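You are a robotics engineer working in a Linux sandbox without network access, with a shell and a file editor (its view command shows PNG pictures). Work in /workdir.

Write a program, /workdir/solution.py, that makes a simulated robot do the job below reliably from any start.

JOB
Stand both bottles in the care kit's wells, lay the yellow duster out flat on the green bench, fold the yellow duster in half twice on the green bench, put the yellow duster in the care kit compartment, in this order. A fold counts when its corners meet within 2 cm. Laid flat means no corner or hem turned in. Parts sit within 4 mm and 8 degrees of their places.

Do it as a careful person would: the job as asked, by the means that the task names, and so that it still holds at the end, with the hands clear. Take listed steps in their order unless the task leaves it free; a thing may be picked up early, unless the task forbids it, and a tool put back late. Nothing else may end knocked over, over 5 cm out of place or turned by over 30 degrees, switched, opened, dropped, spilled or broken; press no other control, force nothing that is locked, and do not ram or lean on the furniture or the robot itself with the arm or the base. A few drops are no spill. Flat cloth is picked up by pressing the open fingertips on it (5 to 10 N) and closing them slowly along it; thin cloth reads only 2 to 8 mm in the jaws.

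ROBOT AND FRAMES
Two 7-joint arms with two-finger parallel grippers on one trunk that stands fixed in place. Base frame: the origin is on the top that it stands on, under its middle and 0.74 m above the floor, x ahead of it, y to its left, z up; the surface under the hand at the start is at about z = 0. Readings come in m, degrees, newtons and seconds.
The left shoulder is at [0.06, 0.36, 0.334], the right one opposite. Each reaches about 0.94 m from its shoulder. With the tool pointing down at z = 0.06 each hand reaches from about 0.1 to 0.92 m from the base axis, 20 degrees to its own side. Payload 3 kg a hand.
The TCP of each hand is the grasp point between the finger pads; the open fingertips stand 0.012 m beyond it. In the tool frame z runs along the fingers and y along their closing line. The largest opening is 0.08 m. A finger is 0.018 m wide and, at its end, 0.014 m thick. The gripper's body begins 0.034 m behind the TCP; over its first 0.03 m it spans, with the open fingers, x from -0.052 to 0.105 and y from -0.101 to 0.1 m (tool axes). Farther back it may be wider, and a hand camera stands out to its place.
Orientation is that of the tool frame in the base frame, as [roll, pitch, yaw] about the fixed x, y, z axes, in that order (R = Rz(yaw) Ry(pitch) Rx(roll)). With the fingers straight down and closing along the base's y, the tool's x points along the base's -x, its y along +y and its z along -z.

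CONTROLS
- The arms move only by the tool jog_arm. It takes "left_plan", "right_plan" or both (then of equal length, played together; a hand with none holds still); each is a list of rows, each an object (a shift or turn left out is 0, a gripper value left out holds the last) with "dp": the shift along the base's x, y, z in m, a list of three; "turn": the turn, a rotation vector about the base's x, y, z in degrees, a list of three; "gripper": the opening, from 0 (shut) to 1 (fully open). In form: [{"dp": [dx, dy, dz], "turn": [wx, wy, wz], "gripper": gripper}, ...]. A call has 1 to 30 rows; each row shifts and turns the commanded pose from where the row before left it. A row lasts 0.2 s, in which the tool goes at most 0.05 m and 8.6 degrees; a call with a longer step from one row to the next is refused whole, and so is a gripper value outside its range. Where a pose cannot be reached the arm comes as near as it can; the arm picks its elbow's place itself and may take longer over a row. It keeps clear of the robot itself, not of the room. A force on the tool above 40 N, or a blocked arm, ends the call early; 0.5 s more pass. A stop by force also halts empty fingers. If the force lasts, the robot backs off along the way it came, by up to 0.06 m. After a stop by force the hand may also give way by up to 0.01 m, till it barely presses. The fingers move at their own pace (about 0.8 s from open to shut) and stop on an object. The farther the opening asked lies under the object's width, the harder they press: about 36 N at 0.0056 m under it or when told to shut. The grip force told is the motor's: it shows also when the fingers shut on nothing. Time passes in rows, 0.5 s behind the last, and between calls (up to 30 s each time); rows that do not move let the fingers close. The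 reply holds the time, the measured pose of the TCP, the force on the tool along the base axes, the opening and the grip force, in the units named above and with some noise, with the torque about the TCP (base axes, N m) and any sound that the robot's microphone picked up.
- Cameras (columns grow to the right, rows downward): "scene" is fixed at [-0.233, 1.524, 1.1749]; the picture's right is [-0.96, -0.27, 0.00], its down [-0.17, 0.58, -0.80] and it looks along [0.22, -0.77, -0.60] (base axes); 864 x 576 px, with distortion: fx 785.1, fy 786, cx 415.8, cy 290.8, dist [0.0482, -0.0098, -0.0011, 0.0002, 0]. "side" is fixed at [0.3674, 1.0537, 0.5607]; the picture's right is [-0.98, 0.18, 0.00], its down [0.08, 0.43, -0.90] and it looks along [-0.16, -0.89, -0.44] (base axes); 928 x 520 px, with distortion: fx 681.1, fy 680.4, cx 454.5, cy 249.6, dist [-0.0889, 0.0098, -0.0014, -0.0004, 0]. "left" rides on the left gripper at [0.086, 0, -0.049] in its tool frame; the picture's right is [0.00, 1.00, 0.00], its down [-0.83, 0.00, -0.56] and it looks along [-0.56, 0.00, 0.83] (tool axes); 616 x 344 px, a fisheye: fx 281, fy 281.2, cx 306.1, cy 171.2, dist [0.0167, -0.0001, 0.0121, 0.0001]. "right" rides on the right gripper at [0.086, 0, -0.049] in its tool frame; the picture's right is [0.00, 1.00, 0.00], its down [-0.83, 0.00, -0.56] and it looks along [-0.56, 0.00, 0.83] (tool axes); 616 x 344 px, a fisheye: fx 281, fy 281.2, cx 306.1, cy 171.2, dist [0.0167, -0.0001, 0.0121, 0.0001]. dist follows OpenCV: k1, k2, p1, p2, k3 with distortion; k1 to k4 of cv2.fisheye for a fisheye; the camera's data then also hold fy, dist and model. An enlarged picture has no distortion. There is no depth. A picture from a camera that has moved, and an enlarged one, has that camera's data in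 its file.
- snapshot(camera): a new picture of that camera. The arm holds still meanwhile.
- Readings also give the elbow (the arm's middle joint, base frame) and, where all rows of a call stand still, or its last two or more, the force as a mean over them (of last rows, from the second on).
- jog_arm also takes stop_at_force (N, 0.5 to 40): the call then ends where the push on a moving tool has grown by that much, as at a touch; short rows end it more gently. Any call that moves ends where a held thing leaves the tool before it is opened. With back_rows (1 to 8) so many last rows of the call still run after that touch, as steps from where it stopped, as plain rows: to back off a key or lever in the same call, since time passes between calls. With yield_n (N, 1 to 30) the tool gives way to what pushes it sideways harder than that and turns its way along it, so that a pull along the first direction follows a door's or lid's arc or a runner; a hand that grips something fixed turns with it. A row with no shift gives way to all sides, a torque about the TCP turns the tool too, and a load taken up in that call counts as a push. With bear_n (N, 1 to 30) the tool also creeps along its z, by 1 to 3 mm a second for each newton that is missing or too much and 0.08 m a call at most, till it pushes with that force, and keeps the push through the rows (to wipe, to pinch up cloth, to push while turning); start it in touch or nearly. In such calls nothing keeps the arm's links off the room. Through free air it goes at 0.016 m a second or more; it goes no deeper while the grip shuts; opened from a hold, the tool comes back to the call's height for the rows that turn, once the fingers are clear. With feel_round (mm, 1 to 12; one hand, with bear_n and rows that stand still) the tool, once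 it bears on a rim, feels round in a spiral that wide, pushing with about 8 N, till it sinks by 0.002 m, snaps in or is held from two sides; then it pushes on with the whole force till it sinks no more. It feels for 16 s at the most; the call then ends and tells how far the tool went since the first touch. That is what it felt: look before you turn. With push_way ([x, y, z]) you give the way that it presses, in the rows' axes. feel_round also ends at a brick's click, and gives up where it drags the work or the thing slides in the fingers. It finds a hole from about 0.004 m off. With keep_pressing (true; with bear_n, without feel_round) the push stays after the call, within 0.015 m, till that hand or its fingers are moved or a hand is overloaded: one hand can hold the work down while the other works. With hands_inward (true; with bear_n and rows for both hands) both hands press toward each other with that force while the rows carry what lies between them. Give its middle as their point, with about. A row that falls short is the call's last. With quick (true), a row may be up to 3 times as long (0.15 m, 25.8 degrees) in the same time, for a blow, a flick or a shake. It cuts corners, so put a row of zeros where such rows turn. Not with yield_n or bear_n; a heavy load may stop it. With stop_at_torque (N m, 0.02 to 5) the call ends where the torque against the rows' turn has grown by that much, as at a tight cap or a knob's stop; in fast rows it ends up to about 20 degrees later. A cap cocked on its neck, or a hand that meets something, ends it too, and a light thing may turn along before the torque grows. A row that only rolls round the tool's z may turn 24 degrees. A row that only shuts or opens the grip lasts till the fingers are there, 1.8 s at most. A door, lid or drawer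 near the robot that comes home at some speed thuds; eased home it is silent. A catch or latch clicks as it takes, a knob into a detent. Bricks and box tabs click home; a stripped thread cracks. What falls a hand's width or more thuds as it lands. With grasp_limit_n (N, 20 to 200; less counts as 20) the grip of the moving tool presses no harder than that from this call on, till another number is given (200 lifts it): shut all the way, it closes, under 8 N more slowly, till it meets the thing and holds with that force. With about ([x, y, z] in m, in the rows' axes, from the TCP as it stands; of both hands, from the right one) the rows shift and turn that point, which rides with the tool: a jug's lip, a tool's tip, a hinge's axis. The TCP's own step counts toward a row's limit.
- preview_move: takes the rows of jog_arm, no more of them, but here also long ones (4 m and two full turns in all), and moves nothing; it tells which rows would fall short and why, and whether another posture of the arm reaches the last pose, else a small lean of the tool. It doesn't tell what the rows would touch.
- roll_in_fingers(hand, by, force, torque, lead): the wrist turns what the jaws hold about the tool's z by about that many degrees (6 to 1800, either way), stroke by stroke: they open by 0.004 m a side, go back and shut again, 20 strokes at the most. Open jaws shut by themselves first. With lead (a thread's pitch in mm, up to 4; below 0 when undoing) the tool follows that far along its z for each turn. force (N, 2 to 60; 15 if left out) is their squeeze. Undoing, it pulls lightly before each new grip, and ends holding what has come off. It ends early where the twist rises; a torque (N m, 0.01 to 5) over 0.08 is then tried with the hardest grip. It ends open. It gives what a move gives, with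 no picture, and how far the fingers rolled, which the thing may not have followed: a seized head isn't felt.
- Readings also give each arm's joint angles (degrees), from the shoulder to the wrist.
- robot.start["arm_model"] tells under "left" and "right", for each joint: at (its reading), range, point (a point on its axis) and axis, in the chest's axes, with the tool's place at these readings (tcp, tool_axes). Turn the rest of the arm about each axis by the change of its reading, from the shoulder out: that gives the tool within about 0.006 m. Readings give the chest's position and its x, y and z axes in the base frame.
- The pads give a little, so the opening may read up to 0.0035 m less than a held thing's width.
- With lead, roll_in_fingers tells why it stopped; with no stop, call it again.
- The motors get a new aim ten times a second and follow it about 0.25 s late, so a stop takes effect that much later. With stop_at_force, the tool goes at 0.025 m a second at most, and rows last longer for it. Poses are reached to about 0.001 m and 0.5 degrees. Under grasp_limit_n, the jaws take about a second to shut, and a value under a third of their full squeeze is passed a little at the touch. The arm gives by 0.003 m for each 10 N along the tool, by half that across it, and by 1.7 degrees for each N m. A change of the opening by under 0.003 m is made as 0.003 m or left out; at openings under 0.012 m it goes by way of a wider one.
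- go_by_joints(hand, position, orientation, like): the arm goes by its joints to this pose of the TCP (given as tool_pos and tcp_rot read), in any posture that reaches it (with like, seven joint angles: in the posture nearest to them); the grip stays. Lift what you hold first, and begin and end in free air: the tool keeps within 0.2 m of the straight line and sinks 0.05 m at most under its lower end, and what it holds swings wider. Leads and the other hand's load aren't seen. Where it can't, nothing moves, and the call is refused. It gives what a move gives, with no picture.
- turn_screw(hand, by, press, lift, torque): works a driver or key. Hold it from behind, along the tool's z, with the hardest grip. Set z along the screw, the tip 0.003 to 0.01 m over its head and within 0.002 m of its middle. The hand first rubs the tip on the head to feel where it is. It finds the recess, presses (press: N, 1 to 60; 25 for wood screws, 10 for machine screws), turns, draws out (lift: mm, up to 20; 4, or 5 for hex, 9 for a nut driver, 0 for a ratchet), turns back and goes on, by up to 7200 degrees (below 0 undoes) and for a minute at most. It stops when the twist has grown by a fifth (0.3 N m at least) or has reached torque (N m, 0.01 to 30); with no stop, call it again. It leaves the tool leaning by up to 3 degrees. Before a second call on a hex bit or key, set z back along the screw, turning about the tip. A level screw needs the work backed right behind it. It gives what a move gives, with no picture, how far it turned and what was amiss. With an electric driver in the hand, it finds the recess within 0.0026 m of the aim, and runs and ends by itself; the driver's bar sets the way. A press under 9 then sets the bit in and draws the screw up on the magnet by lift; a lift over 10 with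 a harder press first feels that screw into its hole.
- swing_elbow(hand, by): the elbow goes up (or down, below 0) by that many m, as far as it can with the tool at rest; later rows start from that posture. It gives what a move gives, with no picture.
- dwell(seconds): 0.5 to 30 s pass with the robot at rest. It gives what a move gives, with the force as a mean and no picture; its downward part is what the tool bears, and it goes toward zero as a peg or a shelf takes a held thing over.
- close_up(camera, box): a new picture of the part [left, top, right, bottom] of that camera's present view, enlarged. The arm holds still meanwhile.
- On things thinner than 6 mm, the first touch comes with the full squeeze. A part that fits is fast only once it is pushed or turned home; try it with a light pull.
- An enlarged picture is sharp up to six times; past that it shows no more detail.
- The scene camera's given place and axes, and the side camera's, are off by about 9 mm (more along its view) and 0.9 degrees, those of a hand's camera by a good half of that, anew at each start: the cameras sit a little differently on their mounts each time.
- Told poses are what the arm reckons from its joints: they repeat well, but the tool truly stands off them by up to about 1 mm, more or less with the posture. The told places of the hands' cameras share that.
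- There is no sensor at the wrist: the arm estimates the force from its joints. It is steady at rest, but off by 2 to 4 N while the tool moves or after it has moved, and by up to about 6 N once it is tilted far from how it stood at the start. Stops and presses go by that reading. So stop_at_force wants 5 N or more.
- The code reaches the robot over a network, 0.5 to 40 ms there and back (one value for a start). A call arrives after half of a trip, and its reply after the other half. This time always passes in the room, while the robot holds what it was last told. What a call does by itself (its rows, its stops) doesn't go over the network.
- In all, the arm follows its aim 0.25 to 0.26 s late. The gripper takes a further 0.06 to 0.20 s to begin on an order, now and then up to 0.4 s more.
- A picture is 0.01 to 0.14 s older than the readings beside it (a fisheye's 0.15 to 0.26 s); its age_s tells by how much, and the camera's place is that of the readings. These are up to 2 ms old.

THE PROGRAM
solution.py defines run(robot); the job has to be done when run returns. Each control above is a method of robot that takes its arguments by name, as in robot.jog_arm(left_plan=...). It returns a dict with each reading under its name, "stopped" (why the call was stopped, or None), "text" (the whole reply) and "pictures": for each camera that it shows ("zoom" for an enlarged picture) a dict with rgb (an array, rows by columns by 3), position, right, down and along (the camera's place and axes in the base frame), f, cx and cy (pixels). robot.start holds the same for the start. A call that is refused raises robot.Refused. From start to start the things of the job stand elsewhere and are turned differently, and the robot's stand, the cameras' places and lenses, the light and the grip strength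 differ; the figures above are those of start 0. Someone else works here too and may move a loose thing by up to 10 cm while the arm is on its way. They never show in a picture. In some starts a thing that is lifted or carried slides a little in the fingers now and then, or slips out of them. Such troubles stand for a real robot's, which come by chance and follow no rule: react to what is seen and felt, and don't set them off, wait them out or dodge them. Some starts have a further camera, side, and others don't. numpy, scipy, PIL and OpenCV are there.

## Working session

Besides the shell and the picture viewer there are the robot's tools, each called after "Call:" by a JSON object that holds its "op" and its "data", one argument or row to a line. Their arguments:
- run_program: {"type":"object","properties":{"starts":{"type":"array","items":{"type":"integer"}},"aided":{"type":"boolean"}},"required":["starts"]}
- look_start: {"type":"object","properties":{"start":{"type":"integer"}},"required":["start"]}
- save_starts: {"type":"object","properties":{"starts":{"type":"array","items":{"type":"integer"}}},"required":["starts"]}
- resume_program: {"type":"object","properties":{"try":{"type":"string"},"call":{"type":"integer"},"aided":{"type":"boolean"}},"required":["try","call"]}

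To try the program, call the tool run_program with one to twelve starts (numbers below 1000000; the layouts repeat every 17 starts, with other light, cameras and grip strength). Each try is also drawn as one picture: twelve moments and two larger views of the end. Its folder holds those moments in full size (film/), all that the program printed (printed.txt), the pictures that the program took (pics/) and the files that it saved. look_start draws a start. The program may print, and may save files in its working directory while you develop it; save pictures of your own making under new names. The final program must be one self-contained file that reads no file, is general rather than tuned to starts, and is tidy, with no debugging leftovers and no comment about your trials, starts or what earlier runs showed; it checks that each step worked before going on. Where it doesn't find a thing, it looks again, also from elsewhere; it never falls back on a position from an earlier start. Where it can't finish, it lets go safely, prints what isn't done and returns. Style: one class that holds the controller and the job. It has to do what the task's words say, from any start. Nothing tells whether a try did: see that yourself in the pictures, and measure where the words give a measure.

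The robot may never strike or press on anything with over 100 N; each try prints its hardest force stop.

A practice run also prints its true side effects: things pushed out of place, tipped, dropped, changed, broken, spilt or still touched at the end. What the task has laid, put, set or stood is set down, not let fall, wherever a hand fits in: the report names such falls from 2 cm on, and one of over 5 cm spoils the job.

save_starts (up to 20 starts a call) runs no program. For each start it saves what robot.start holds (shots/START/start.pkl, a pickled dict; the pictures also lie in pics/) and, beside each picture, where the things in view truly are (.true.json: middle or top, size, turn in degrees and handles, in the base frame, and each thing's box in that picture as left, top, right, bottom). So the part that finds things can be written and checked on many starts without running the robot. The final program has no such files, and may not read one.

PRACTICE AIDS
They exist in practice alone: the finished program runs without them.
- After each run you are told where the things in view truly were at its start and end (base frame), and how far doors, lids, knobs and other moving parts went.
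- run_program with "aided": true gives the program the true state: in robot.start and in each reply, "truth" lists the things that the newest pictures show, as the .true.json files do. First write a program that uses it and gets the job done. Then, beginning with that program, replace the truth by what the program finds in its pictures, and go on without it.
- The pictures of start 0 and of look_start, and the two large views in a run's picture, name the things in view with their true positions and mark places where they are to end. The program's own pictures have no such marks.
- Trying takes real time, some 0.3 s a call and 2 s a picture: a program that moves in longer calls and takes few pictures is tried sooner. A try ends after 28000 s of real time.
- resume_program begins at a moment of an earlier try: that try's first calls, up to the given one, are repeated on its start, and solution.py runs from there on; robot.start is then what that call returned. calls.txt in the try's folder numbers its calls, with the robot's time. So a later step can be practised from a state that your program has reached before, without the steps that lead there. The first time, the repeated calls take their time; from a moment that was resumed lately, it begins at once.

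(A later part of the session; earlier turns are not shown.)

Call:
{"op": "run_program", "data": {
  "starts": [340,341,342,343,344,346,347,350,352,353,354,355],
  "aided": true
}}

```text
start 340: the program ran to its end; ended at 1526 s after 848 calls; force stops 9, the hardest at 40 N; side effects: none; picture: runs/090_start340/film.png
truly, at the start (base frame, m): wooden care kit middle [0.361, -0.444, 0.015], turned 8.0 degrees; white polish bottle middle [0.601, -0.467, 0.057], turned -153.0 degrees; yellow oil bottle middle [0.651, -0.308, 0.049], turned -116.0 degrees; yellow duster middle [0.328, 0.271, 0.024], its own corners [[0.287, 0.256, 0.001], [0.364, 0.195, 0.001], [0.307, 0.247, 0.004], [0.271, 0.355, 0.001]], 15% lying open; green bench top [0.338, -0.09, 0.0], turned 90.0 degrees; care kit compartment top [0.33, -0.448, 0.005], turned 8.0 degrees; hand brush middle [0.67, -0.11, 0.039], turned -86.0 degrees; small enamel tin middle [0.675, 0.3, 0.036], turned -120.0 degrees; wood stain tin middle [0.66, 0.41, 0.059], turned -80.0 degrees
truly, at the end (base frame, m): wooden care kit middle [0.359, -0.443, 0.015], turned 8.0 degrees; white polish bottle middle [0.451, -0.382, 0.062], turned -153.0 degrees; yellow oil bottle middle [0.463, -0.477, 0.054], turned -116.0 degrees; yellow duster middle [0.333, 0.015, 0.009], its own corners [[0.296, -0.094, 0.031], [0.277, 0.141, 0.001], [0.472, 0.113, 0.004], [0.383, -0.085, 0.001]], 42% lying open; green bench top [0.338, -0.09, 0.0], turned 90.0 degrees; care kit compartment top [0.327, -0.447, 0.005], turned 8.0 degrees; wood stain tin middle [0.66, 0.41, 0.059], turned -80.0 degrees; small enamel tin middle [0.675, 0.3, 0.036], turned -120.0 degrees; hand brush middle [0.67, -0.11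, 0.039], turned -86.0 degrees
beginning anew: the duster does not lie flat

start 341: the program ran to its end; ended at 1586 s after 914 calls; force stops 5, the hardest at 40 N; side effects: none; picture: runs/090_start341/film.png
truly, at the start (base frame, m): wooden care kit middle [0.456, -0.476, 0.015], turned 3.0 degrees; white polish bottle middle [0.46, -0.298, 0.057], turned -137.0 degrees; yellow oil bottle middle [0.542, -0.187, 0.049], turned -143.0 degrees; yellow duster middle [0.311, 0.356, 0.019], its own corners [[0.286, 0.375, 0.001], [0.286, 0.273, 0.001], [0.266, 0.365, 0.001], [0.304, 0.461, 0.001]], 18% lying open; green bench top [0.288, -0.04, 0.0], turned 90.0 degrees; care kit compartment top [0.424, -0.477, 0.005], turned 3.0 degrees; hand brush middle [0.62, -0.06, 0.039], turned -86.0 degrees; small enamel tin middle [0.625, 0.35, 0.036], turned -120.0 degrees
truly, at the end (base frame, m): wooden care kit middle [0.456, -0.476, 0.015], turned 2.0 degrees; white polish bottle middle [0.554, -0.425, 0.062], turned -136.0 degrees; yellow oil bottle middle [0.557, -0.52, 0.054], turned -143.0 degrees; yellow duster middle [0.372, 0.044, 0.001], its own corners [[0.217, -0.116, 0.001], [0.527, -0.095, 0.008], [0.532, 0.201, 0.001], [0.216, 0.201, 0.001]], 96% lying open; green bench top [0.288, -0.04, 0.0], turned 90.0 degrees; care kit compartment top [0.424, -0.477, 0.005], turned 2.0 degrees; wood stain tin middle [0.61, 0.46, 0.059], turned -80.0 degrees; small enamel tin middle [0.625, 0.35, 0.036], turned -120.0 degrees; hand brush middle [0.62, -0.06, 0.039], turned -86.0 degrees
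beginning anew: the duster does not lie flat

start 342: the program ran to its end; ended at 1445 s after 778 calls; force stops 12, the hardest at 49 N; side effects: none; picture: runs/090_start342/film.png
truly, at the start (base frame, m): wooden care kit middle [0.326, -0.388, 0.015], turned 113.0 degrees; white polish bottle middle [0.528, -0.301, 0.057], turned -106.0 degrees; yellow oil bottle middle [0.499, -0.166, 0.049], turned -116.0 degrees; yellow duster middle [0.368, 0.409, 0.023], its own corners [[0.315, 0.41, 0.003], [0.338, 0.305, 0.001], [0.35, 0.443, 0.028], [0.392, 0.513, 0.02]], 18% lying open; green bench top [0.337, 0.01, 0.0], turned 90.0 degrees; care kit compartment top [0.338, -0.418, 0.005], turned 113.0 degrees; hand brush middle [0.67, -0.01, 0.039], turned -86.0 degrees; small enamel tin middle [0.675, 0.4, 0.036], turned -120.0 degrees; wood stain tin middle [0.66, 0.51, 0.059], turned -80.0 degrees
truly, at the end (base frame, m): wooden care kit middle [0.325, -0.39, 0.015], turned 113.0 degrees; white polish bottle middle [0.241, -0.316, 0.062], turned -106.0 degrees; yellow oil bottle middle [0.331, -0.28, 0.054], turned -113.0 degrees; yellow duster middle [0.398, 0.027, 0.001], its own corners [[0.233, -0.111, 0.001], [0.544, -0.132, 0.006], [0.539, 0.169, 0.001], [0.26, 0.196, 0.001]], 95% lying open; green bench top [0.337, 0.01, 0.0], turned 90.0 degrees; care kit compartment top [0.337, -0.42, 0.005], turned 113.0 degrees; small enamel tin middle [0.675, 0.4, 0.036], turned -120.0 degrees; wood stain tin middle [0.66, 0.51, 0.059], turned -80.0 degrees; hand brush middle [0.67, -0.01, 0.039], turned -86.0 degrees
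beginning anew: the duster does not lie flat

start 343: the program ran to its end; ended at 1406 s after 736 calls; force stops 3, the hardest at 40 N; side effects: none; picture: runs/090_start343/film.png
truly, at the start (base frame, m): wooden care kit middle [0.281, -0.355, 0.015], turned -6.0 degrees; white polish bottle middle [0.605, -0.42, 0.057], turned -164.0 degrees; yellow oil bottle middle [0.355, -0.187, 0.049], turned -78.0 degrees; yellow duster middle [0.335, 0.238, 0.024], its own corners [[0.282, 0.247, 0.001], [0.31, 0.166, 0.001], [0.289, 0.232, 0.035], [0.322, 0.34, 0.001]], 16% lying open; green bench top [0.338, -0.09, 0.0], turned 90.0 degrees; care kit compartment top [0.249, -0.351, 0.005], turned -6.0 degrees; hand brush middle [0.67, -0.11, 0.039], turned -86.0 degrees; small enamel tin middle [0.675, 0.3, 0.036], turned -120.0 degrees; wood stain tin middle [0.66, 0.41, 0.059], turned -80.0 degrees
truly, at the end (base frame, m): wooden care kit middle [0.281, -0.356, 0.015], turned -7.0 degrees; white polish bottle middle [0.385, -0.319, 0.062], turned 146.0 degrees; yellow oil bottle middle [0.375, -0.416, 0.054], turned -74.0 degrees; yellow duster middle [0.402, 0.022, 0.002], its own corners [[0.548, -0.142, 0.007], [0.555, 0.171, 0.001], [0.314, 0.179, 0.001], [0.253, -0.109, 0.001]], 91% lying open; green bench top [0.338, -0.09, 0.0], turned 90.0 degrees; care kit compartment top [0.249, -0.352, 0.005], turned -7.0 degrees; wood stain tin middle [0.66, 0.41, 0.059], turned -80.0 degrees; small enamel tin middle [0.675, 0.3, 0.036], turned -120.0 degrees; hand brush middle [0.67, -0.11, 0.039], turned -86.0 degrees
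beginning anew: the duster does not lie flat

start 344: the program ran to its end; ended at 1568 s after 876 calls; force stops 2, the hardest at 40 N; side effects: none; picture: runs/090_start344/film.png
truly, at the start (base frame, m): wooden care kit middle [0.275, -0.436, 0.015], turned 83.0 degrees; white polish bottle middle [0.466, -0.336, 0.057], turned 36.0 degrees; yellow oil bottle middle [0.59, -0.297, 0.049], turned 164.0 degrees; yellow duster middle [0.403, 0.187, 0.025], its own corners [[0.355, 0.204, 0.003], [0.372, 0.127, 0.001], [0.359, 0.203, 0.041], [0.405, 0.287, 0.004]], 17% lying open; green bench top [0.338, -0.09, 0.0], turned 90.0 degrees; care kit compartment top [0.271, -0.468, 0.005], turned 83.0 degrees; small enamel tin middle [0.675, 0.3, 0.036], turned -120.0 degrees; hand brush middle [0.67, -0.11, 0.039], turned -86.0 degrees; wood stain tin middle [0.66, 0.41, 0.059], turned -80.0 degrees
truly, at the end (base frame, m): wooden care kit middle [0.275, -0.436, 0.015], turned 83.0 degrees; white polish bottle middle [0.241, -0.331, 0.062], turned 37.0 degrees; yellow oil bottle middle [0.334, -0.343, 0.054], turned -176.0 degrees; yellow duster middle [0.261, -0.46, 0.011], its own corners [[0.35, -0.399, 0.006], [0.353, -0.406, 0.007], [0.353, -0.41, 0.012], [0.347, -0.408, 0.013]], 24% lying open; green bench top [0.338, -0.09, 0.0], turned 90.0 degrees; care kit compartment top [0.271, -0.468, 0.005], turned 83.0 degrees; wood stain tin middle [0.66, 0.41, 0.059], turned -80.0 degrees; small enamel tin middle [0.675, 0.3, 0.036], turned -120.0 degrees; hand brush middle [0.67, -0.11, 0.039], turned -86.0 degrees

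start 346: the program ran to its end; ended at 1527 s after 857 calls; force stops 5, the hardest at 40 N; side effects: none; picture: runs/090_start346/film.png
truly, at the start (base frame, m): wooden care kit middle [0.294, -0.37, 0.015], turned 178.0 degrees; white polish bottle middle [0.477, -0.383, 0.057], turned -143.0 degrees; yellow oil bottle middle [0.582, -0.387, 0.049], turned -68.0 degrees; yellow duster middle [0.418, 0.183, 0.023], its own corners [[0.384, 0.175, 0.001], [0.431, 0.101, 0.001], [0.401, 0.158, 0.001], [0.364, 0.277, 0.001]], 17% lying open; green bench top [0.337, -0.09, 0.0], turned 90.0 degrees; care kit compartment top [0.325, -0.371, 0.005], turned 178.0 degrees; hand brush middle [0.67, -0.11, 0.039], turned -86.0 degrees; small enamel tin middle [0.675, 0.3, 0.036], turned -120.0 degrees; wood stain tin middle [0.66, 0.41, 0.059], turned -80.0 degrees
truly, at the end (base frame, m): wooden care kit middle [0.294, -0.372, 0.015], turned 177.0 degrees; white polish bottle middle [0.191, -0.415, 0.062], turned 167.0 degrees; yellow oil bottle middle [0.197, -0.319, 0.054], turned -98.0 degrees; yellow duster middle [0.407, 0.012, 0.002], its own corners [[0.303, 0.166, 0.001], [0.252, -0.132, 0.007], [0.562, -0.149, 0.002], [0.542, 0.152, 0.001]], 90% lying open; green bench top [0.337, -0.09, 0.0], turned 90.0 degrees; care kit compartment top [0.326, -0.373, 0.005], turned 177.0 degrees; wood stain tin middle [0.66, 0.41, 0.059], turned -80.0 degrees; small enamel tin middle [0.675, 0.3, 0.036], turned -120.0 degrees; hand brush middle [0.67, -0.11, 0.039], turned -86.0 degrees
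beginning anew: the duster does not lie flat

start 347: the program ran to its end; ended at 1619 s after 914 calls; force stops 5, the hardest at 40 N; side effects: none; picture: runs/090_start347/film.png
truly, at the start (base frame, m): wooden care kit middle [0.307, -0.325, 0.015], turned -65.0 degrees; white polish bottle middle [0.577, -0.214, 0.057], turned -163.0 degrees; yellow oil bottle middle [0.573, -0.353, 0.049], turned 171.0 degrees; yellow duster middle [0.334, 0.277, 0.019], its own corners [[0.307, 0.281, 0.001], [0.352, 0.203, 0.001], [0.302, 0.258, 0.003], [0.289, 0.374, 0.008]], 16% lying open; green bench top [0.338, 0.01, 0.0], turned 90.0 degrees; care kit compartment top [0.294, -0.296, 0.005], turned -65.0 degrees; hand brush middle [0.67, -0.01, 0.039], turned -86.0 degrees; small enamel tin middle [0.675, 0.4, 0.036], turned -120.0 degrees; wood stain tin middle [0.66, 0.51, 0.059], turned -80.0 degrees
truly, at the end (base frame, m): wooden care kit middle [0.307, -0.326, 0.015], turned -66.0 degrees; white polish bottle middle [0.393, -0.398, 0.062], turned -163.0 degrees; yellow oil bottle middle [0.304, -0.438, 0.054], turned -149.0 degrees; yellow duster middle [0.445, 0.061, 0.005], its own corners [[0.466, 0.219, 0.029], [0.371, 0.061, 0.002], [0.445, -0.159, 0.008], [0.285, 0.107, 0.009]], 53% lying open; green bench top [0.338, 0.01, 0.0], turned 90.0 degrees; care kit compartment top [0.294, -0.297, 0.005], turned -66.0 degrees; small enamel tin middle [0.675, 0.4, 0.036], turned -120.0 degrees; wood stain tin middle [0.66, 0.51, 0.059], turned -80.0 degrees; hand brush middle [0.67, -0.01, 0.039], turned -86.0 degrees
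beginning anew: the duster does not lie flat

start 350: the program ran to its end; ended at 1582 s after 914 calls; force stops 8, the hardest at 40 N; side effects: none; picture: runs/090_start350/film.png
truly, at the start (base frame, m): wooden care kit middle [0.299, -0.427, 0.015], turned -75.0 degrees; white polish bottle middle [0.504, -0.403, 0.057], turned -179.0 degrees; yellow oil bottle middle [0.506, -0.312, 0.049], turned -148.0 degrees; yellow duster middle [0.4, 0.224, 0.022], its own corners [[0.344, 0.224, 0.001], [0.368, 0.142, 0.001], [0.357, 0.199, 0.032], [0.413, 0.356, 0.004]], 18% lying open; green bench top [0.338, -0.09, 0.0], turned 90.0 degrees; care kit compartment top [0.29, -0.396, 0.005], turned -75.0 degrees; hand brush middle [0.67, -0.11, 0.039], turned -86.0 degrees; small enamel tin middle [0.675, 0.3, 0.036], turned -120.0 degrees; wood stain tin middle [0.66, 0.41, 0.059], turned -80.0 degrees
truly, at the end (base frame, m): wooden care kit middle [0.298, -0.427, 0.015], turned -75.0 degrees; white polish bottle middle [0.371, -0.512, 0.062], turned -179.0 degrees; yellow oil bottle middle [0.278, -0.538, 0.054], turned -161.0 degrees; yellow duster middle [0.413, 0.019, 0.001], its own corners [[0.261, 0.154, 0.001], [0.276, -0.126, 0.001], [0.575, -0.132, 0.001], [0.553, 0.176, 0.01]], 97% lying open; green bench top [0.338, -0.09, 0.0], turned 90.0 degrees; care kit compartment top [0.29, -0.397, 0.005], turned -75.0 degrees; wood stain tin middle [0.66, 0.41, 0.059], turned -80.0 degrees; small enamel tin middle [0.675, 0.3, 0.036], turned -120.0 degrees; hand brush middle [0.67, -0.11, 0.039], turned -86.0 degrees
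beginning anew: the duster does not lie flat

start 352: the program ran to its end; ended at 1076 s after 638 calls; force stops 2, the hardest at 40 N; side effects: none; picture: runs/090_start352/film.png
truly, at the start (base frame, m): wooden care kit middle [0.292, -0.364, 0.015], turned -88.0 degrees; white polish bottle middle [0.462, -0.155, 0.057], turned -144.0 degrees; yellow oil bottle middle [0.579, -0.22, 0.049], turned 4.0 degrees; yellow duster middle [0.296, 0.315, 0.022], its own corners [[0.253, 0.305, 0.001], [0.312, 0.226, 0.001], [0.258, 0.309, 0.01], [0.248, 0.397, 0.001]], 16% lying open; green bench top [0.338, 0.01, 0.0], turned 90.0 degrees; care kit compartment top [0.291, -0.332, 0.005], turned -88.0 degrees; small enamel tin middle [0.675, 0.4, 0.036], turned -120.0 degrees; wood stain tin middle [0.66, 0.51, 0.059], turned -80.0 degrees; hand brush middle [0.67, -0.01, 0.039], turned -86.0 degrees
truly, at the end (base frame, m): wooden care kit middle [0.523, -0.028, 0.015], turned -64.0 degrees; white polish bottle middle [0.609, -0.098, 0.062], turned -123.0 degrees; yellow oil bottle middle [0.523, -0.14, 0.054], turned -31.0 degrees; yellow duster middle [0.511, -0.052, 0.015], its own corners [[0.406, -0.013, 0.006], [0.422, -0.003, 0.006], [0.412, -0.026, 0.006], [0.514, -0.085, 0.029]], 21% lying open; green bench top [0.338, 0.01, 0.0], turned 90.0 degrees; care kit compartment top [0.509, 0.001, 0.005], turned -64.0 degrees; small enamel tin middle [0.675, 0.4, 0.036], turned -120.0 degrees; wood stain tin middle [0.66, 0.51, 0.059], turned -80.0 degrees; hand brush middle [0.688, -0.056, 0.039], turned -89.0 degrees
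beginning anew: the duster is not to be seen
beginning anew: the duster is not to be seen
beginning anew: the care kit is not to be seen
beginning anew: the care kit is not to be seen
beginning anew: the care kit is not to be seen
beginning anew: the care kit is not to be seen
beginning anew: the care kit is not to be seen
beginning anew: the care kit is not to be seen
beginning anew: the care kit is not to be seen
beginning anew: the care kit is not to be seen
beginning anew: the care kit is not to be seen
beginning anew: the care kit is not to be seen

start 353: the program ran to its end; ended at 1587 s after 864 calls; force stops 3, the hardest at 40 N; side effects: none; picture: runs/090_start353/film.png
truly, at the start (base frame, m): wooden care kit middle [0.302, -0.543, 0.015], turned -167.0 degrees; white polish bottle middle [0.425, -0.246, 0.057], turned 151.0 degrees; yellow oil bottle middle [0.258, -0.317, 0.049], turned -66.0 degrees; yellow duster middle [0.426, 0.201, 0.023], its own corners [[0.376, 0.192, 0.001], [0.466, 0.11, 0.001], [0.397, 0.157, 0.022], [0.382, 0.324, 0.001]], 18% lying open; green bench top [0.338, -0.09, 0.0], turned 90.0 degrees; care kit compartment top [0.333, -0.536, 0.005], turned -167.0 degrees; hand brush middle [0.67, -0.11, 0.039], turned -86.0 degrees; small enamel tin middle [0.675, 0.3, 0.036], turned -120.0 degrees; wood stain tin middle [0.66, 0.41, 0.059], turned -80.0 degrees
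truly, at the end (base frame, m): wooden care kit middle [0.302, -0.543, 0.015], turned -167.0 degrees; white polish bottle middle [0.215, -0.612, 0.062], turned 151.0 degrees; yellow oil bottle middle [0.194, -0.519, 0.054], turned -66.0 degrees; yellow duster middle [0.4, -0.009, 0.004], its own corners [[0.319, -0.083, 0.002], [0.331, -0.08, 0.002], [0.339, -0.085, 0.001], [0.344, -0.096, 0.006]], 28% lying open; green bench top [0.338, -0.09, 0.0], turned 90.0 degrees; care kit compartment top [0.334, -0.536, 0.005], turned -167.0 degrees; wood stain tin middle [0.66, 0.41, 0.059], turned -80.0 degrees; small enamel tin middle [0.675, 0.3, 0.036], turned -120.0 degrees; hand brush middle [0.67, -0.11, 0.039], turned -86.0 degrees

start 354: the program ran to its end; ended at 1613 s after 899 calls; force stops 15, the hardest at 40 N; side effects: none; picture: runs/090_start354/film.png
truly, at the start (base frame, m): wooden care kit middle [0.315, -0.371, 0.015], turned 115.0 degrees; white polish bottle middle [0.415, -0.06, 0.057], turned 42.0 degrees; yellow oil bottle middle [0.618, -0.329, 0.049], turned -114.0 degrees; yellow duster middle [0.419, 0.364, 0.02], its own corners [[0.37, 0.373, 0.001], [0.397, 0.276, 0.001], [0.383, 0.342, 0.005], [0.456, 0.484, 0.003]], 19% lying open; green bench top [0.337, 0.01, 0.0], turned 90.0 degrees; care kit compartment top [0.329, -0.4, 0.005], turned 115.0 degrees; hand brush middle [0.67, -0.01, 0.039], turned -86.0 degrees; small enamel tin middle [0.675, 0.4, 0.036], turned -120.0 degrees; wood stain tin middle [0.66, 0.51, 0.059], turned -80.0 degrees
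truly, at the end (base frame, m): wooden care kit middle [0.315, -0.371, 0.015], turned 115.0 degrees; white polish bottle middle [0.229, -0.302, 0.062], turned 42.0 degrees; yellow oil bottle middle [0.315, -0.262, 0.054], turned -144.0 degrees; yellow duster middle [0.338, 0.024, 0.002], its own corners [[0.494, -0.131, 0.001], [0.199, -0.118, 0.001], [0.183, 0.18, 0.001], [0.488, 0.176, 0.004]], 93% lying open; green bench top [0.337, 0.01, 0.0], turned 90.0 degrees; care kit compartment top [0.329, -0.4, 0.005], turned 115.0 degrees; small enamel tin middle [0.675, 0.4, 0.036], turned -120.0 degrees; wood stain tin middle [0.66, 0.51, 0.059], turned -80.0 degrees; hand brush middle [0.67, -0.01, 0.039], turned -86.0 degrees
beginning anew: the duster does not lie flat

start 355: the program ran to its end; ended at 1483 s after 822 calls; force stops 7, the hardest at 40 N; side effects: none; picture: runs/090_start355/film.png
truly, at the start (base frame, m): wooden care kit middle [0.435, -0.181, 0.015], turned -95.0 degrees; white polish bottle middle [0.501, -0.388, 0.057], turned -178.0 degrees; yellow oil bottle middle [0.265, -0.373, 0.049], turned -103.0 degrees; yellow duster middle [0.431, 0.346, 0.022], its own corners [[0.403, 0.313, 0.001], [0.473, 0.253, 0.001], [0.405, 0.3, 0.001], [0.42, 0.479, 0.001]], 19% lying open; green bench top [0.337, 0.01, 0.0], turned 90.0 degrees; care kit compartment top [0.437, -0.149, 0.005], turned -95.0 degrees; hand brush middle [0.67, -0.01, 0.039], turned -86.0 degrees; small enamel tin middle [0.675, 0.4, 0.036], turned -120.0 degrees; wood stain tin middle [0.66, 0.51, 0.059], turned -80.0 degrees
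truly, at the end (base frame, m): wooden care kit middle [0.405, -0.261, 0.015], turned -82.0 degrees; white polish bottle middle [0.466, -0.353, 0.062], turned -165.0 degrees; yellow oil bottle middle [0.371, -0.365, 0.054], turned -91.0 degrees; yellow duster middle [0.326, 0.13, 0.008], its own corners [[0.5, 0.057, 0.008], [0.292, -0.046, 0.001], [0.301, 0.217, 0.009], [0.334, 0.257, 0.001]], 49% lying open; green bench top [0.337, 0.01, 0.0], turned 90.0 degrees; care kit compartment top [0.401, -0.229, 0.005], turned -82.0 degrees; small enamel tin middle [0.675, 0.4, 0.036], turned -120.0 degrees; wood stain tin middle [0.66, 0.51, 0.059], turned -80.0 degrees; hand brush middle [0.67, -0.011, 0.039], turned -86.0 degrees
beginning anew: the duster does not lie flat
```

```bash
cd /workdir; for s in runs/090_start*; do echo "$s: $(grep 'RES note' $s/log.txt | awk '{printf "%s(%.2f,%s) ", $4,$6,$NF}')"; done
```

```text
runs/090_start340: hang(0.14,122) hang(0.29,214) hem(0.33,304) hang(0.42,494) tips(0.39,594) hem(0.53,739) tug(0.88,845) wipe(0.91,891) tug(0.92,933) hem(0.98,984) tug(0.90,1094) fold1(0.99,1136) F1(0.50,1217) fold2(0.50,1227) F2(0.26,1395) unfold(0.26,1418) hem(0.51,1717) wipe(0.95,1827) hem(0.97,1859) wipe(0.88,1976) wipe(0.89,2011) tug(0.89,2046) hem(0.97,2093) wipe(0.88,2183) wipe(0.89,2212) hem(0.89,2243) tug(0.94,2345) tug(0.98,2382) fold1(0.99,2418) F1(0.51,2513) fold2(0.51,2525) F2(0.25,2676) unfold(0.25,2708) hem(0.49,3016) wipe(0.89,3134) tug(0.90,3163) tug(0.98,3198) fold1(0.99,3231) F1(0.51,3307) fold2(0.51,3316) F2(0.26,3460) unfold(0.26,3478) hem(0.30,3711) 
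runs/090_start341: hang(0.17,109) hang(0.37,212) hem(0.42,279) wipe(0.73,381) hem(0.83,415) tug(0.90,548) tug(0.91,592) hem(0.95,640) wipe(0.98,749) fold1(0.99,787) F1(0.21,894) hem(0.21,923) hem(0.37,1229) hang(0.37,1527) hang(0.44,1628) tips(0.31,1714) hang(0.38,1823) hem(0.34,1893) hem(0.59,2161) tug(0.82,2263) tug(0.87,2299) hem(0.88,2338) wipe(0.89,2413) tug(0.91,2447) hem(0.94,2488) tug(0.94,2573) fold1(1.00,2608) F1(0.51,2708) fold2(0.51,2721) F2(0.25,2875) hang(0.25,2916) hang(0.15,3009) hang(0.25,3094) tips(0.33,3163) hem(0.36,3250) wipe(0.74,3350) tug(0.74,3374) wipe(0.85,3416) tug(0.85,3474) hem(0.87,3519) tug(0.91,3658) tug(0.93,3705) hem(0.93,3750) tug(0.95,3870) tug(0.96,3901) 
runs/090_start342: hang(0.16,142) tips(0.32,259) hem(0.31,348) hem(0.55,528) hem(0.53,798) hang(0.42,945) hem(0.38,1037) wipe(0.74,1177) hem(0.76,1219) wipe(0.94,1319) hem(0.95,1349) wipe(0.87,1463) hem(0.88,1505) wipe(0.91,1619) hem(0.93,1664) hang(0.26,1778) hem(0.36,1887) hem(0.48,2035) hem(0.49,2143) hem(0.39,2251) hem(0.62,2353) wipe(0.87,2457) tug(0.87,2503) tug(0.98,2542) fold1(0.99,2573) F1(0.51,2679) fold2(0.51,2689) F2(0.27,2894) unfold(0.27,2913) hang(0.28,3096) hem(0.35,3211) hem(0.50,3355) hem(0.58,3535) tug(0.91,3640) tug(0.93,3674) hem(0.94,3721) tug(0.94,3885) 
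runs/090_start343: hang(0.16,148) hang(0.25,233) hem(0.33,325) hang(0.40,555) hang(0.26,704) hem(0.34,812) hang(0.30,987) tips(0.43,1063) hem(0.48,1161) hem(0.77,1286) tug(0.97,1407) fold1(1.00,1450) F1(0.51,1546) fold2(0.51,1558) F2(0.25,1784) unfold(0.25,1805) hem(0.34,2027) hem(0.42,2224) wipe(0.79,2341) tug(0.79,2370) wipe(0.77,2410) tug(0.79,2448) hem(0.87,2505) tug(0.94,2604) fold1(1.00,2641) F1(0.51,2743) fold2(0.51,2756) F2(0.28,2900) unfold(0.28,2919) hang(0.28,3078) hang(0.20,3162) tips(0.29,3235) hang(0.41,3316) tips(0.32,3383) hang(0.28,3537) tips(0.33,3622) hem(0.29,3741) hem(0.75,3896) 
runs/090_start344: hang(0.16,132) hang(0.26,205) hem(0.26,306) hang(0.26,573) hem(0.26,678) hem(0.24,924) hem(0.31,1115) hem(0.28,1232) hem(0.32,1451) tug(0.64,1675) tug(0.65,1720) hem(0.65,1766) tug(0.99,1872) tug(1.01,1902) fold1(1.01,1941) F1(0.52,2035) fold2(0.52,2043) F2(0.27,2206) unfold(0.27,2375) hem(0.57,2600) wipe(0.77,2811) tug(0.88,2840) tug(0.90,2886) hem(0.90,2926) tug(0.95,3051) tug(0.96,3088) wipe(0.99,3121) hem(0.99,3154) wipe(0.96,3269) hem(0.97,3295) tug(0.98,3395) fold1(1.00,3444) F1(0.51,3556) fold2(0.51,3568) F2(0.25,3725) WAY(0.25,3737) slide(0.25,3750) WAY(0.25,3804) drag(0.25,3813) IN(0.23,3903) slide(0.23,3907) IN(0.24,3931) DONE(0.24,3939) 
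runs/090_start346: hang(0.17,120) hang(0.30,205) hem(0.39,283) wipe(0.85,437) wipe(0.86,468) hem(0.86,525) tug(0.86,699) tug(0.91,745) hem(0.89,791) wipe(0.96,911) hem(0.95,947) wipe(0.95,1048) hem(0.95,1084) wipe(0.95,1187) tug(0.96,1220) tug(0.98,1254) hem(0.99,1292) wipe(0.99,1395) hem(0.99,1425) wipe(0.95,1545) tug(0.96,1577) tug(0.96,1617) fold1(1.00,1657) F1(0.51,1757) fold2(0.51,1766) F2(0.23,1923) WAY(0.23,1932) slide(0.23,1947) WAY(0.23,1987) drag(0.23,1998) IN(0.23,2100) slide(0.23,2105) IN(0.23,2135) DONE(0.23,2145) hang(0.23,2169) hem(0.34,2262) hang(0.32,2378) tips(0.30,2446) hem(0.41,2542) hem(0.68,2721) hem(0.75,2872) tug(0.90,2965) wipe(1.00,3003) fold1(1.00,3038) F1(0.51,3130) fold2(0.51,3142) F2(0.26,3312) WAY(0.26,3322) slide(0.26,3336) WAY(0.26,3375) drag(0.26,3384) IN(0.25,3468) slide(0.25,3473) IN(0.25,3504) DONE(0.25,3514) hang(0.25,3538) hang(0.19,3646) tips(0.31,3742) hem(0.49,3844) 
runs/090_start347: hang(0.15,108) hang(0.28,195) hem(0.30,274) hem(0.65,483) hem(0.52,620) tug(0.86,735) tug(0.88,778) hem(0.87,867) fold1(0.98,992) F1(0.50,1088) fold2(0.50,1101) F2(0.26,1285) WAY(0.26,1296) slide(0.26,1312) WAY(0.26,1362) drag(0.26,1373) IN(0.26,1462) slide(0.26,1468) IN(0.26,1503) hang(0.26,1530) hang(0.23,1638) tips(0.32,1746) hem(0.36,1840) wipe(0.82,1965) wipe(0.82,1995) wipe(0.84,2025) tug(0.84,2059) tug(0.88,2102) hem(0.92,2141) tug(0.91,2233) tug(0.94,2264) hem(0.96,2302) wipe(0.80,2423) wipe(0.80,2457) hem(0.80,2502) wipe(0.89,2606) wipe(0.88,2631) wipe(0.88,2659) tug(0.91,2692) tug(0.97,2733) fold1(0.99,2778) F1(0.50,2868) fold2(0.50,2877) F2(0.24,3050) WAY(0.24,3058) slide(0.24,3072) WAY(0.24,3106) drag(0.24,3117) IN(0.24,3211) hang(0.24,3236) hang(0.13,3324) hang(0.14,3405) hang(0.28,3525) hang(0.31,3599) hang(0.30,3635) hang(0.38,3715)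 hang(0.32,3798) tips(0.21,3879) 
runs/090_start350: hang(0.16,110) hang(0.25,200) hang(0.35,278) hem(0.36,341) hem(0.60,458) hem(0.58,609) hang(0.52,762) hem(0.33,847) hem(0.81,1004) tug(0.97,1117) fold1(0.99,1157) F1(0.50,1246) fold2(0.50,1260) F2(0.24,1424) unfold(0.24,1441) hem(0.27,1608) hang(0.22,1700) hang(0.27,1770) tips(0.28,1884) hem(0.41,2019) wipe(0.86,2146) tug(0.85,2178) tug(0.88,2217) hem(0.89,2260) wipe(0.97,2346) tug(0.97,2374) hem(0.99,2418) wipe(0.97,2543) hem(0.98,2570) wipe(0.98,2655) hem(0.98,2689) wipe(0.88,2817) wipe(0.89,2852) tug(0.89,2877) hem(0.91,2912) wipe(0.97,3010) tug(0.97,3044) hem(0.98,3087) wipe(0.92,3154) hem(0.92,3189) wipe(0.91,3290) tug(0.92,3323) tug(0.92,3355) hem(0.93,3385) wipe(0.86,3497) wipe(0.86,3528) tug(0.89,3559) tug(0.90,3602) hem(0.96,3639) wipe(0.84,3746) tug(0.84,3777) hem(0.92,3818) wipe(0.96,3907) 
runs/090_start352: hang(0.15,116) hang(0.25,224) hang(0.33,292) hem(0.28,365) tug(0.65,454) wipe(0.69,513) hem(0.70,561) tug(0.91,703) tug(0.92,745) hem(0.95,792) wipe(0.90,929) tug(0.91,973) wipe(0.92,1009) tug(0.92,1045) hem(0.96,1098) tug(0.93,1200) tug(0.93,1238) hem(0.98,1284) tug(0.98,1452) tug(0.97,1500) hem(0.96,1557) fold1(1.00,1720) F1(0.51,1802) fold2(0.51,1814) F2(0.25,1988) WAY(0.25,1998) slide(0.25,2015) WAY(0.26,2067) drag(0.26,2076) IN(0.22,2139) slide(0.22,2144) IN(0.23,2182) hang(0.24,2211) hang(0.23,2340) 
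runs/090_start353: hang(0.17,121) hem(0.44,187) tug(0.73,302) tug(0.83,339) wipe(0.84,375) hem(0.81,411) wipe(0.90,552) tug(0.90,586) tug(0.98,634) hem(0.98,675) tug(0.96,779) tug(0.99,814) fold1(1.01,857) F1(0.51,966) fold2(0.51,979) F2(0.24,1148) WAY(0.24,1158) slide(0.24,1172) WAY(0.25,1219) drag(0.25,1227) IN(0.22,1331) slide(0.22,1336) IN(0.23,1368) DONE(0.23,1379) hang(0.23,1402) hang(0.20,1525) hem(0.25,1593) hang(0.33,1834) hem(0.27,1925) hang(0.36,2028) tips(0.31,2116) hem(0.43,2218) tug(0.86,2319) tug(0.88,2358) hem(0.93,2396) tug(0.94,2540) fold1(1.00,2570) F1(0.51,2654) fold2(0.51,2663) F2(0.26,2884) WAY(0.26,2893) slide(0.26,2908) WAY(0.26,2967) drag(0.26,2977) IN(0.23,3073) slide(0.23,3078) IN(0.24,3104) DONE(0.24,3113) hang(0.24,3143) hang(0.18,3227) tips(0.28,3312) hem(0.38,3423) wipe(0.71,3551) hem(0.71,3587) tug(0.98,3685) fold1(1.00,3722) F1(0.51,3814) fold2(0.51,3825) F2(0.27,3957) unfold(0.27,3979) 
runs/090_start354: hang(0.18,119) hem(0.37,202) hang(0.29,297) hem(0.28,356) hang(0.28,465) hang(0.29,579) hang(0.32,667) hem(0.33,766) hem(0.33,927) hem(0.34,1071) hem(0.44,1263) tug(0.83,1426) hem(0.87,1468) tug(0.91,1567) tug(0.97,1607) hem(0.99,1654) tug(0.92,1761) tug(0.94,1799) hem(0.94,1848) tug(0.95,1981) tug(0.95,2024) fold1(1.01,2070) F1(0.51,2166) fold2(0.51,2178) F2(0.24,2336) unfold(0.24,2485) hang(0.23,2637) hang(0.14,2733) hang(0.13,2886) hang(0.20,2980) tips(0.28,3063) hem(0.56,3199) wipe(0.95,3299) hem(0.96,3324) wipe(0.90,3383) hem(0.96,3425) hem(0.80,3586) wipe(0.97,3681) hem(0.99,3716) wipe(0.98,3836) hem(0.98,3870) 
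runs/090_start355: hang(0.19,105) hem(0.49,192) hem(0.54,306) hem(0.70,442) tug(0.91,617) tug(0.99,663) fold1(0.99,705) F1(0.51,795) fold2(0.51,805) F2(0.27,983) unfold(0.27,996) hang(0.27,1093) tips(0.33,1191) hem(0.46,1279) tug(0.80,1397) wipe(0.81,1439) hem(0.81,1484) tug(0.81,1607) tug(0.86,1655) hem(0.85,1712) tug(0.76,1826) hem(0.80,1879) wipe(0.79,2019) tug(0.79,2063) tug(0.78,2115) hem(0.78,2160) tug(0.92,2282) tug(0.96,2318) hem(0.96,2358) fold1(0.98,2468) F1(0.50,2579) unfold(0.50,2591) wipe(0.97,2836) fold1(0.98,2869) F1(0.51,2945) fold2(0.51,2955) F2(0.26,3110) unfold(0.26,3130) hang(0.30,3269) hem(0.32,3343) hem(0.37,3542) hang(0.36,3731) hem(0.35,3819) 
```

```bash
cd /workdir; for s in runs/090_start*; do echo "== $s"; grep -E 'DONE|RES RESULT|RES tips|RES gap|RES trouble|RES crash|unfold' $s/log.txt | cut -c1-170 | head -20; done; wc -l src/*.py
```

```text
== runs/090_start340
RES RESULT F1 [  5.   5. 312. 316. 317. 311.]
RES RESULT F2 [ 7. 24. 23.  3. 24.  7.]
RES tips 2 22.5
RES note 16 unfold 17.5 0.262 0.27 call 288 rt 1418
RES gap None
RES RESULT F1 [316. 312.   5.   7. 318. 310.]
RES RESULT F2 [ 5. 17. 21. 10. 18. 14.]
RES tips 3 22.4
RES note 33 unfold 19.0 0.247 0.26 call 596 rt 2708
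RES gap None
RES RESULT F1 [  7.   3. 316. 310. 309. 317.]
RES RESULT F2 [ 1. 47. 21. 26. 22. 27.]
RES note 42 unfold 17.4 0.258 0.26 call 757 rt 3478
RES gap None
RES trouble the duster does not lie flat
RES trouble the duster is not folded and put away
== runs/090_start341
RES RESULT F1 [ 27.  16. 293. 288. 299. 283.]
RES gap None
RES RESULT F1 [ 10.   6. 312. 319. 318. 313.]
RES RESULT F2 [16. 29. 20.  3. 28. 18.]
RES gap None
RES trouble the duster does not lie flat
RES trouble the duster is not folded and put away
== runs/090_start342
RES RESULT F1 [310. 315.   6.   5. 315. 310.]
RES RESULT F2 [22. 16. 55. 38. 54. 40.]
RES note 29 unfold 21.6 0.267 0.27 call 565 rt 2913
RES gap None
RES trouble the duster does not lie flat
RES trouble the duster is not folded and put away
== runs/090_start343
RES RESULT F1 [  7.  24. 315. 294. 311. 299.]
RES RESULT F2 [26. 15.  7.  8. 22. 18.]
RES tips 4 26.7
RES note 16 unfold 18.0 0.246 0.25 call 318 rt 1805
RES gap None
RES RESULT F1 [315. 313.   8.   5. 316. 312.]
RES RESULT F2 [ 45.  43.  67.  68. 107.  24.]
RES note 29 unfold 19.6 0.278 0.29 call 554 rt 2919
RES gap None
RES trouble the duster does not lie flat
RES trouble the duster is not folded and put away
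== runs/090_start344
RES RESULT F1 [316. 316.   6.   6. 319. 313.]
RES RESULT F2 [ 47.  14.  80. 109. 122.  68.]
RES note 19 unfold 21.1 0.269 0.27 call 511 rt 2375
RES gap None
RES RESULT F1 [  3.   7. 316. 314. 318. 312.]
RES RESULT F2 [ 9.  3.  3. 12. 12.  5.]
RES tips 3 12.2
RES RESULT WAY [ 9.  3.  3. 12. 12.  5.]
RES RESULT WAY [ 9.  2.  2. 12. 10.  5.]
RES RESULT IN [ 9.  6.  6. 10. 15.  3.]
RES RESULT IN [ 8.  6.  6. 12. 13.  9.]
RES gap 0.008193900170248592
RES note 43 DONE 0 0.242 0.24 call 866 rt 3939
== runs/090_start346
RES RESULT F1 [315. 316.   3.   2. 317. 314.]
RES RESULT F2 [ 7. 10. 10.  5. 13.  8.]
RES tips 1 0.0
RES RESULT WAY [ 7. 10. 10.  5. 13.  8.]
RES RESULT WAY [ 6. 10. 11.  5. 14.  7.]
RES RESULT IN [ 5. 11. 12.  7. 17.  5.]
RES RESULT IN [ 4. 14. 12.  9. 17.  7.]
RES gap 0.017191858538273305
RES note 34 DONE 0 0.232 0.23 call 501 rt 2145
RES RESULT F1 [  8.   5. 313. 314. 318. 309.]
RES RESULT F2 [ 9.  8. 18. 13. 19. 17.]
RES tips 2 8.3
RES RESULT WAY [ 9.  8. 18. 13. 19. 17.]
RES RESULT WAY [ 7.  8. 18. 13. 18. 17.]
RES RESULT IN [11.  6. 18. 13. 16. 19.]
RES RESULT IN [14.  9. 30. 18. 24. 27.]
RES gap 0.009241753080449631
RES note 55 DONE 0 0.254 0.25 call 782 rt 3514
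RES trouble the duster does not lie flat
RES trouble the duster is not folded and put away
== runs/090_start347
RES RESULT F1 [  9.   9. 311. 314. 320. 305.]
RES RESULT F2 [23. 13. 35. 17. 12. 39.]
RES tips 2 11.9
RES RESULT WAY [23. 13. 35. 17. 12. 39.]
RES RESULT WAY [24. 12. 34. 17. 11. 40.]
RES RESULT IN [18. 10. 22. 14. 10. 30.]
RES RESULT IN [17. 12. 21. 15.  5. 32.]
RES gap 0.03248045566182839
RES RESULT F1 [316. 316.   3.   4. 317. 315.]
RES RESULT F2 [ 6.  8.  6.  4. 10.  6.]
RES tips 3 9.2
RES RESULT WAY [ 6.  8.  6.  4. 10.  6.]
RES RESULT WAY [ 8.  9.  6.  5. 12.  7.]
RES RESULT IN [ 9. 20. 15.  6. 24.  7.]
RES gap 0.022193918085818023
RES trouble the duster does not lie flat
RES trouble the duster is not folded and put away
== runs/090_start350
RES RESULT F1 [  6.   2. 313. 313. 314. 312.]
RES RESULT F2 [28. 51. 26.  3. 53. 27.]
RES note 15 unfold 20.9 0.244 0.25 call 284 rt 1441
RES gap None
RES trouble the duster does not lie flat
RES trouble the duster is not folded and put away
== runs/090_start352
RES RESULT F1 [299. 317.  24.   7. 316. 301.]
RES RESULT F2 [16.  8. 22.  9. 14. 17.]
RES tips 2 16.9
RES RESULT WAY [16.  8. 22.  9. 14. 17.]
RES RESULT WAY [17.  9. 22.  8. 14. 16.]
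RES RESULT IN [19. 16. 27.  4. 19. 22.]
RES RESULT IN [17.  9. 28.  8. 16. 21.]
RES gap 0.029062862900960027
RES trouble the duster is not to be seen
RES trouble the duster is not to be seen
RES trouble the care kit is not to be seen
RES trouble the care kit is not to be seen
RES trouble the care kit is not to be seen
RES trouble the care kit is not to be seen
RES trouble the care kit is not to be seen
RES trouble the care kit is not to be seen
RES trouble the care kit is not to be seen
RES trouble the care kit is not to be seen
RES trouble the care kit is not to be seen
RES trouble the care kit is not to be seen
== runs/090_start353
RES RESULT F1 [  4.   2. 318. 317. 318. 317.]
RES RESULT F2 [5. 9. 5. 2. 8. 6.]
RES tips 2 8.5
RES RESULT WAY [5. 9. 5. 2. 8. 6.]
RES RESULT WAY [5. 8. 4. 2. 7. 6.]
RES RESULT IN [5. 8. 9. 2. 7. 8.]
RES RESULT IN [ 6.  8. 11.  3.  9.  8.]
RES gap 0.008061017305526656
RES note 24 DONE 0 0.232 0.24 call 336 rt 1379
RES RESULT F1 [  2.   6. 316. 315. 316. 315.]
RES RESULT F2 [ 8.  3.  3. 11. 10.  4.]
RES tips 2 9.5
RES RESULT WAY [ 8.  3.  3. 11. 10.  4.]
RES RESULT WAY [ 9.  3.  3. 10. 10.  4.]
RES RESULT IN [ 9.  4.  5. 11. 14.  2.]
RES RESULT IN [ 6.  4.  7. 10. 12.  7.]
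RES gap 0.005999999999999928
RES note 48 DONE 0 0.24 0.24 call 654 rt 3113
RES RESULT F1 [315. 313.   4.   4. 313. 315.]
RES RESULT F2 [10.  9. 10. 26. 19. 18.]
== runs/090_start354
RES RESULT F1 [  2.   4. 316. 314. 317. 313.]
RES RESULT F2 [32. 28. 12. 17. 44. 16.]
RES note 26 unfold 19.6 0.241 0.24 call 577 rt 2485
RES gap None
RES trouble the duster does not lie flat
RES trouble the duster is not folded and put away
== runs/090_start355
RES RESULT F1 [ 10.  11. 314. 317. 324. 307.]
RES RESULT F2 [55.  4. 33. 32. 35. 33.]
RES note 11 unfold 10.0 0.267 0.28 call 214 rt 996
RES gap None
RES RESULT F1 [ 10.  14. 314. 316. 323. 307.]
RES note 32 unfold 7.7 0.504 0.51 call 581 rt 2591
RES gap None
RES RESULT F1 [317. 312.   5.   9. 315. 314.]
RES RESULT F2 [11. 18. 12. 13. 21. 15.]
RES tips 3 20.8
RES note 38 unfold 16.7 0.258 0.26 call 681 rt 3130
RES gap None
RES trouble the duster does not lie flat
RES trouble the duster is not folded and put away
    71 src/00_head.py
   216 src/10_math.py
   375 src/20_motion.py
   327 src/30_seeing.py
   136 src/40_bottles.py
   116 src/50_duster.py
   338 src/60_cloth.py
   157 src/70_fold.py
   134 src/80_stow.py
    57 src/90_job.py
     4 src/99_run.py
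  1931 total
```

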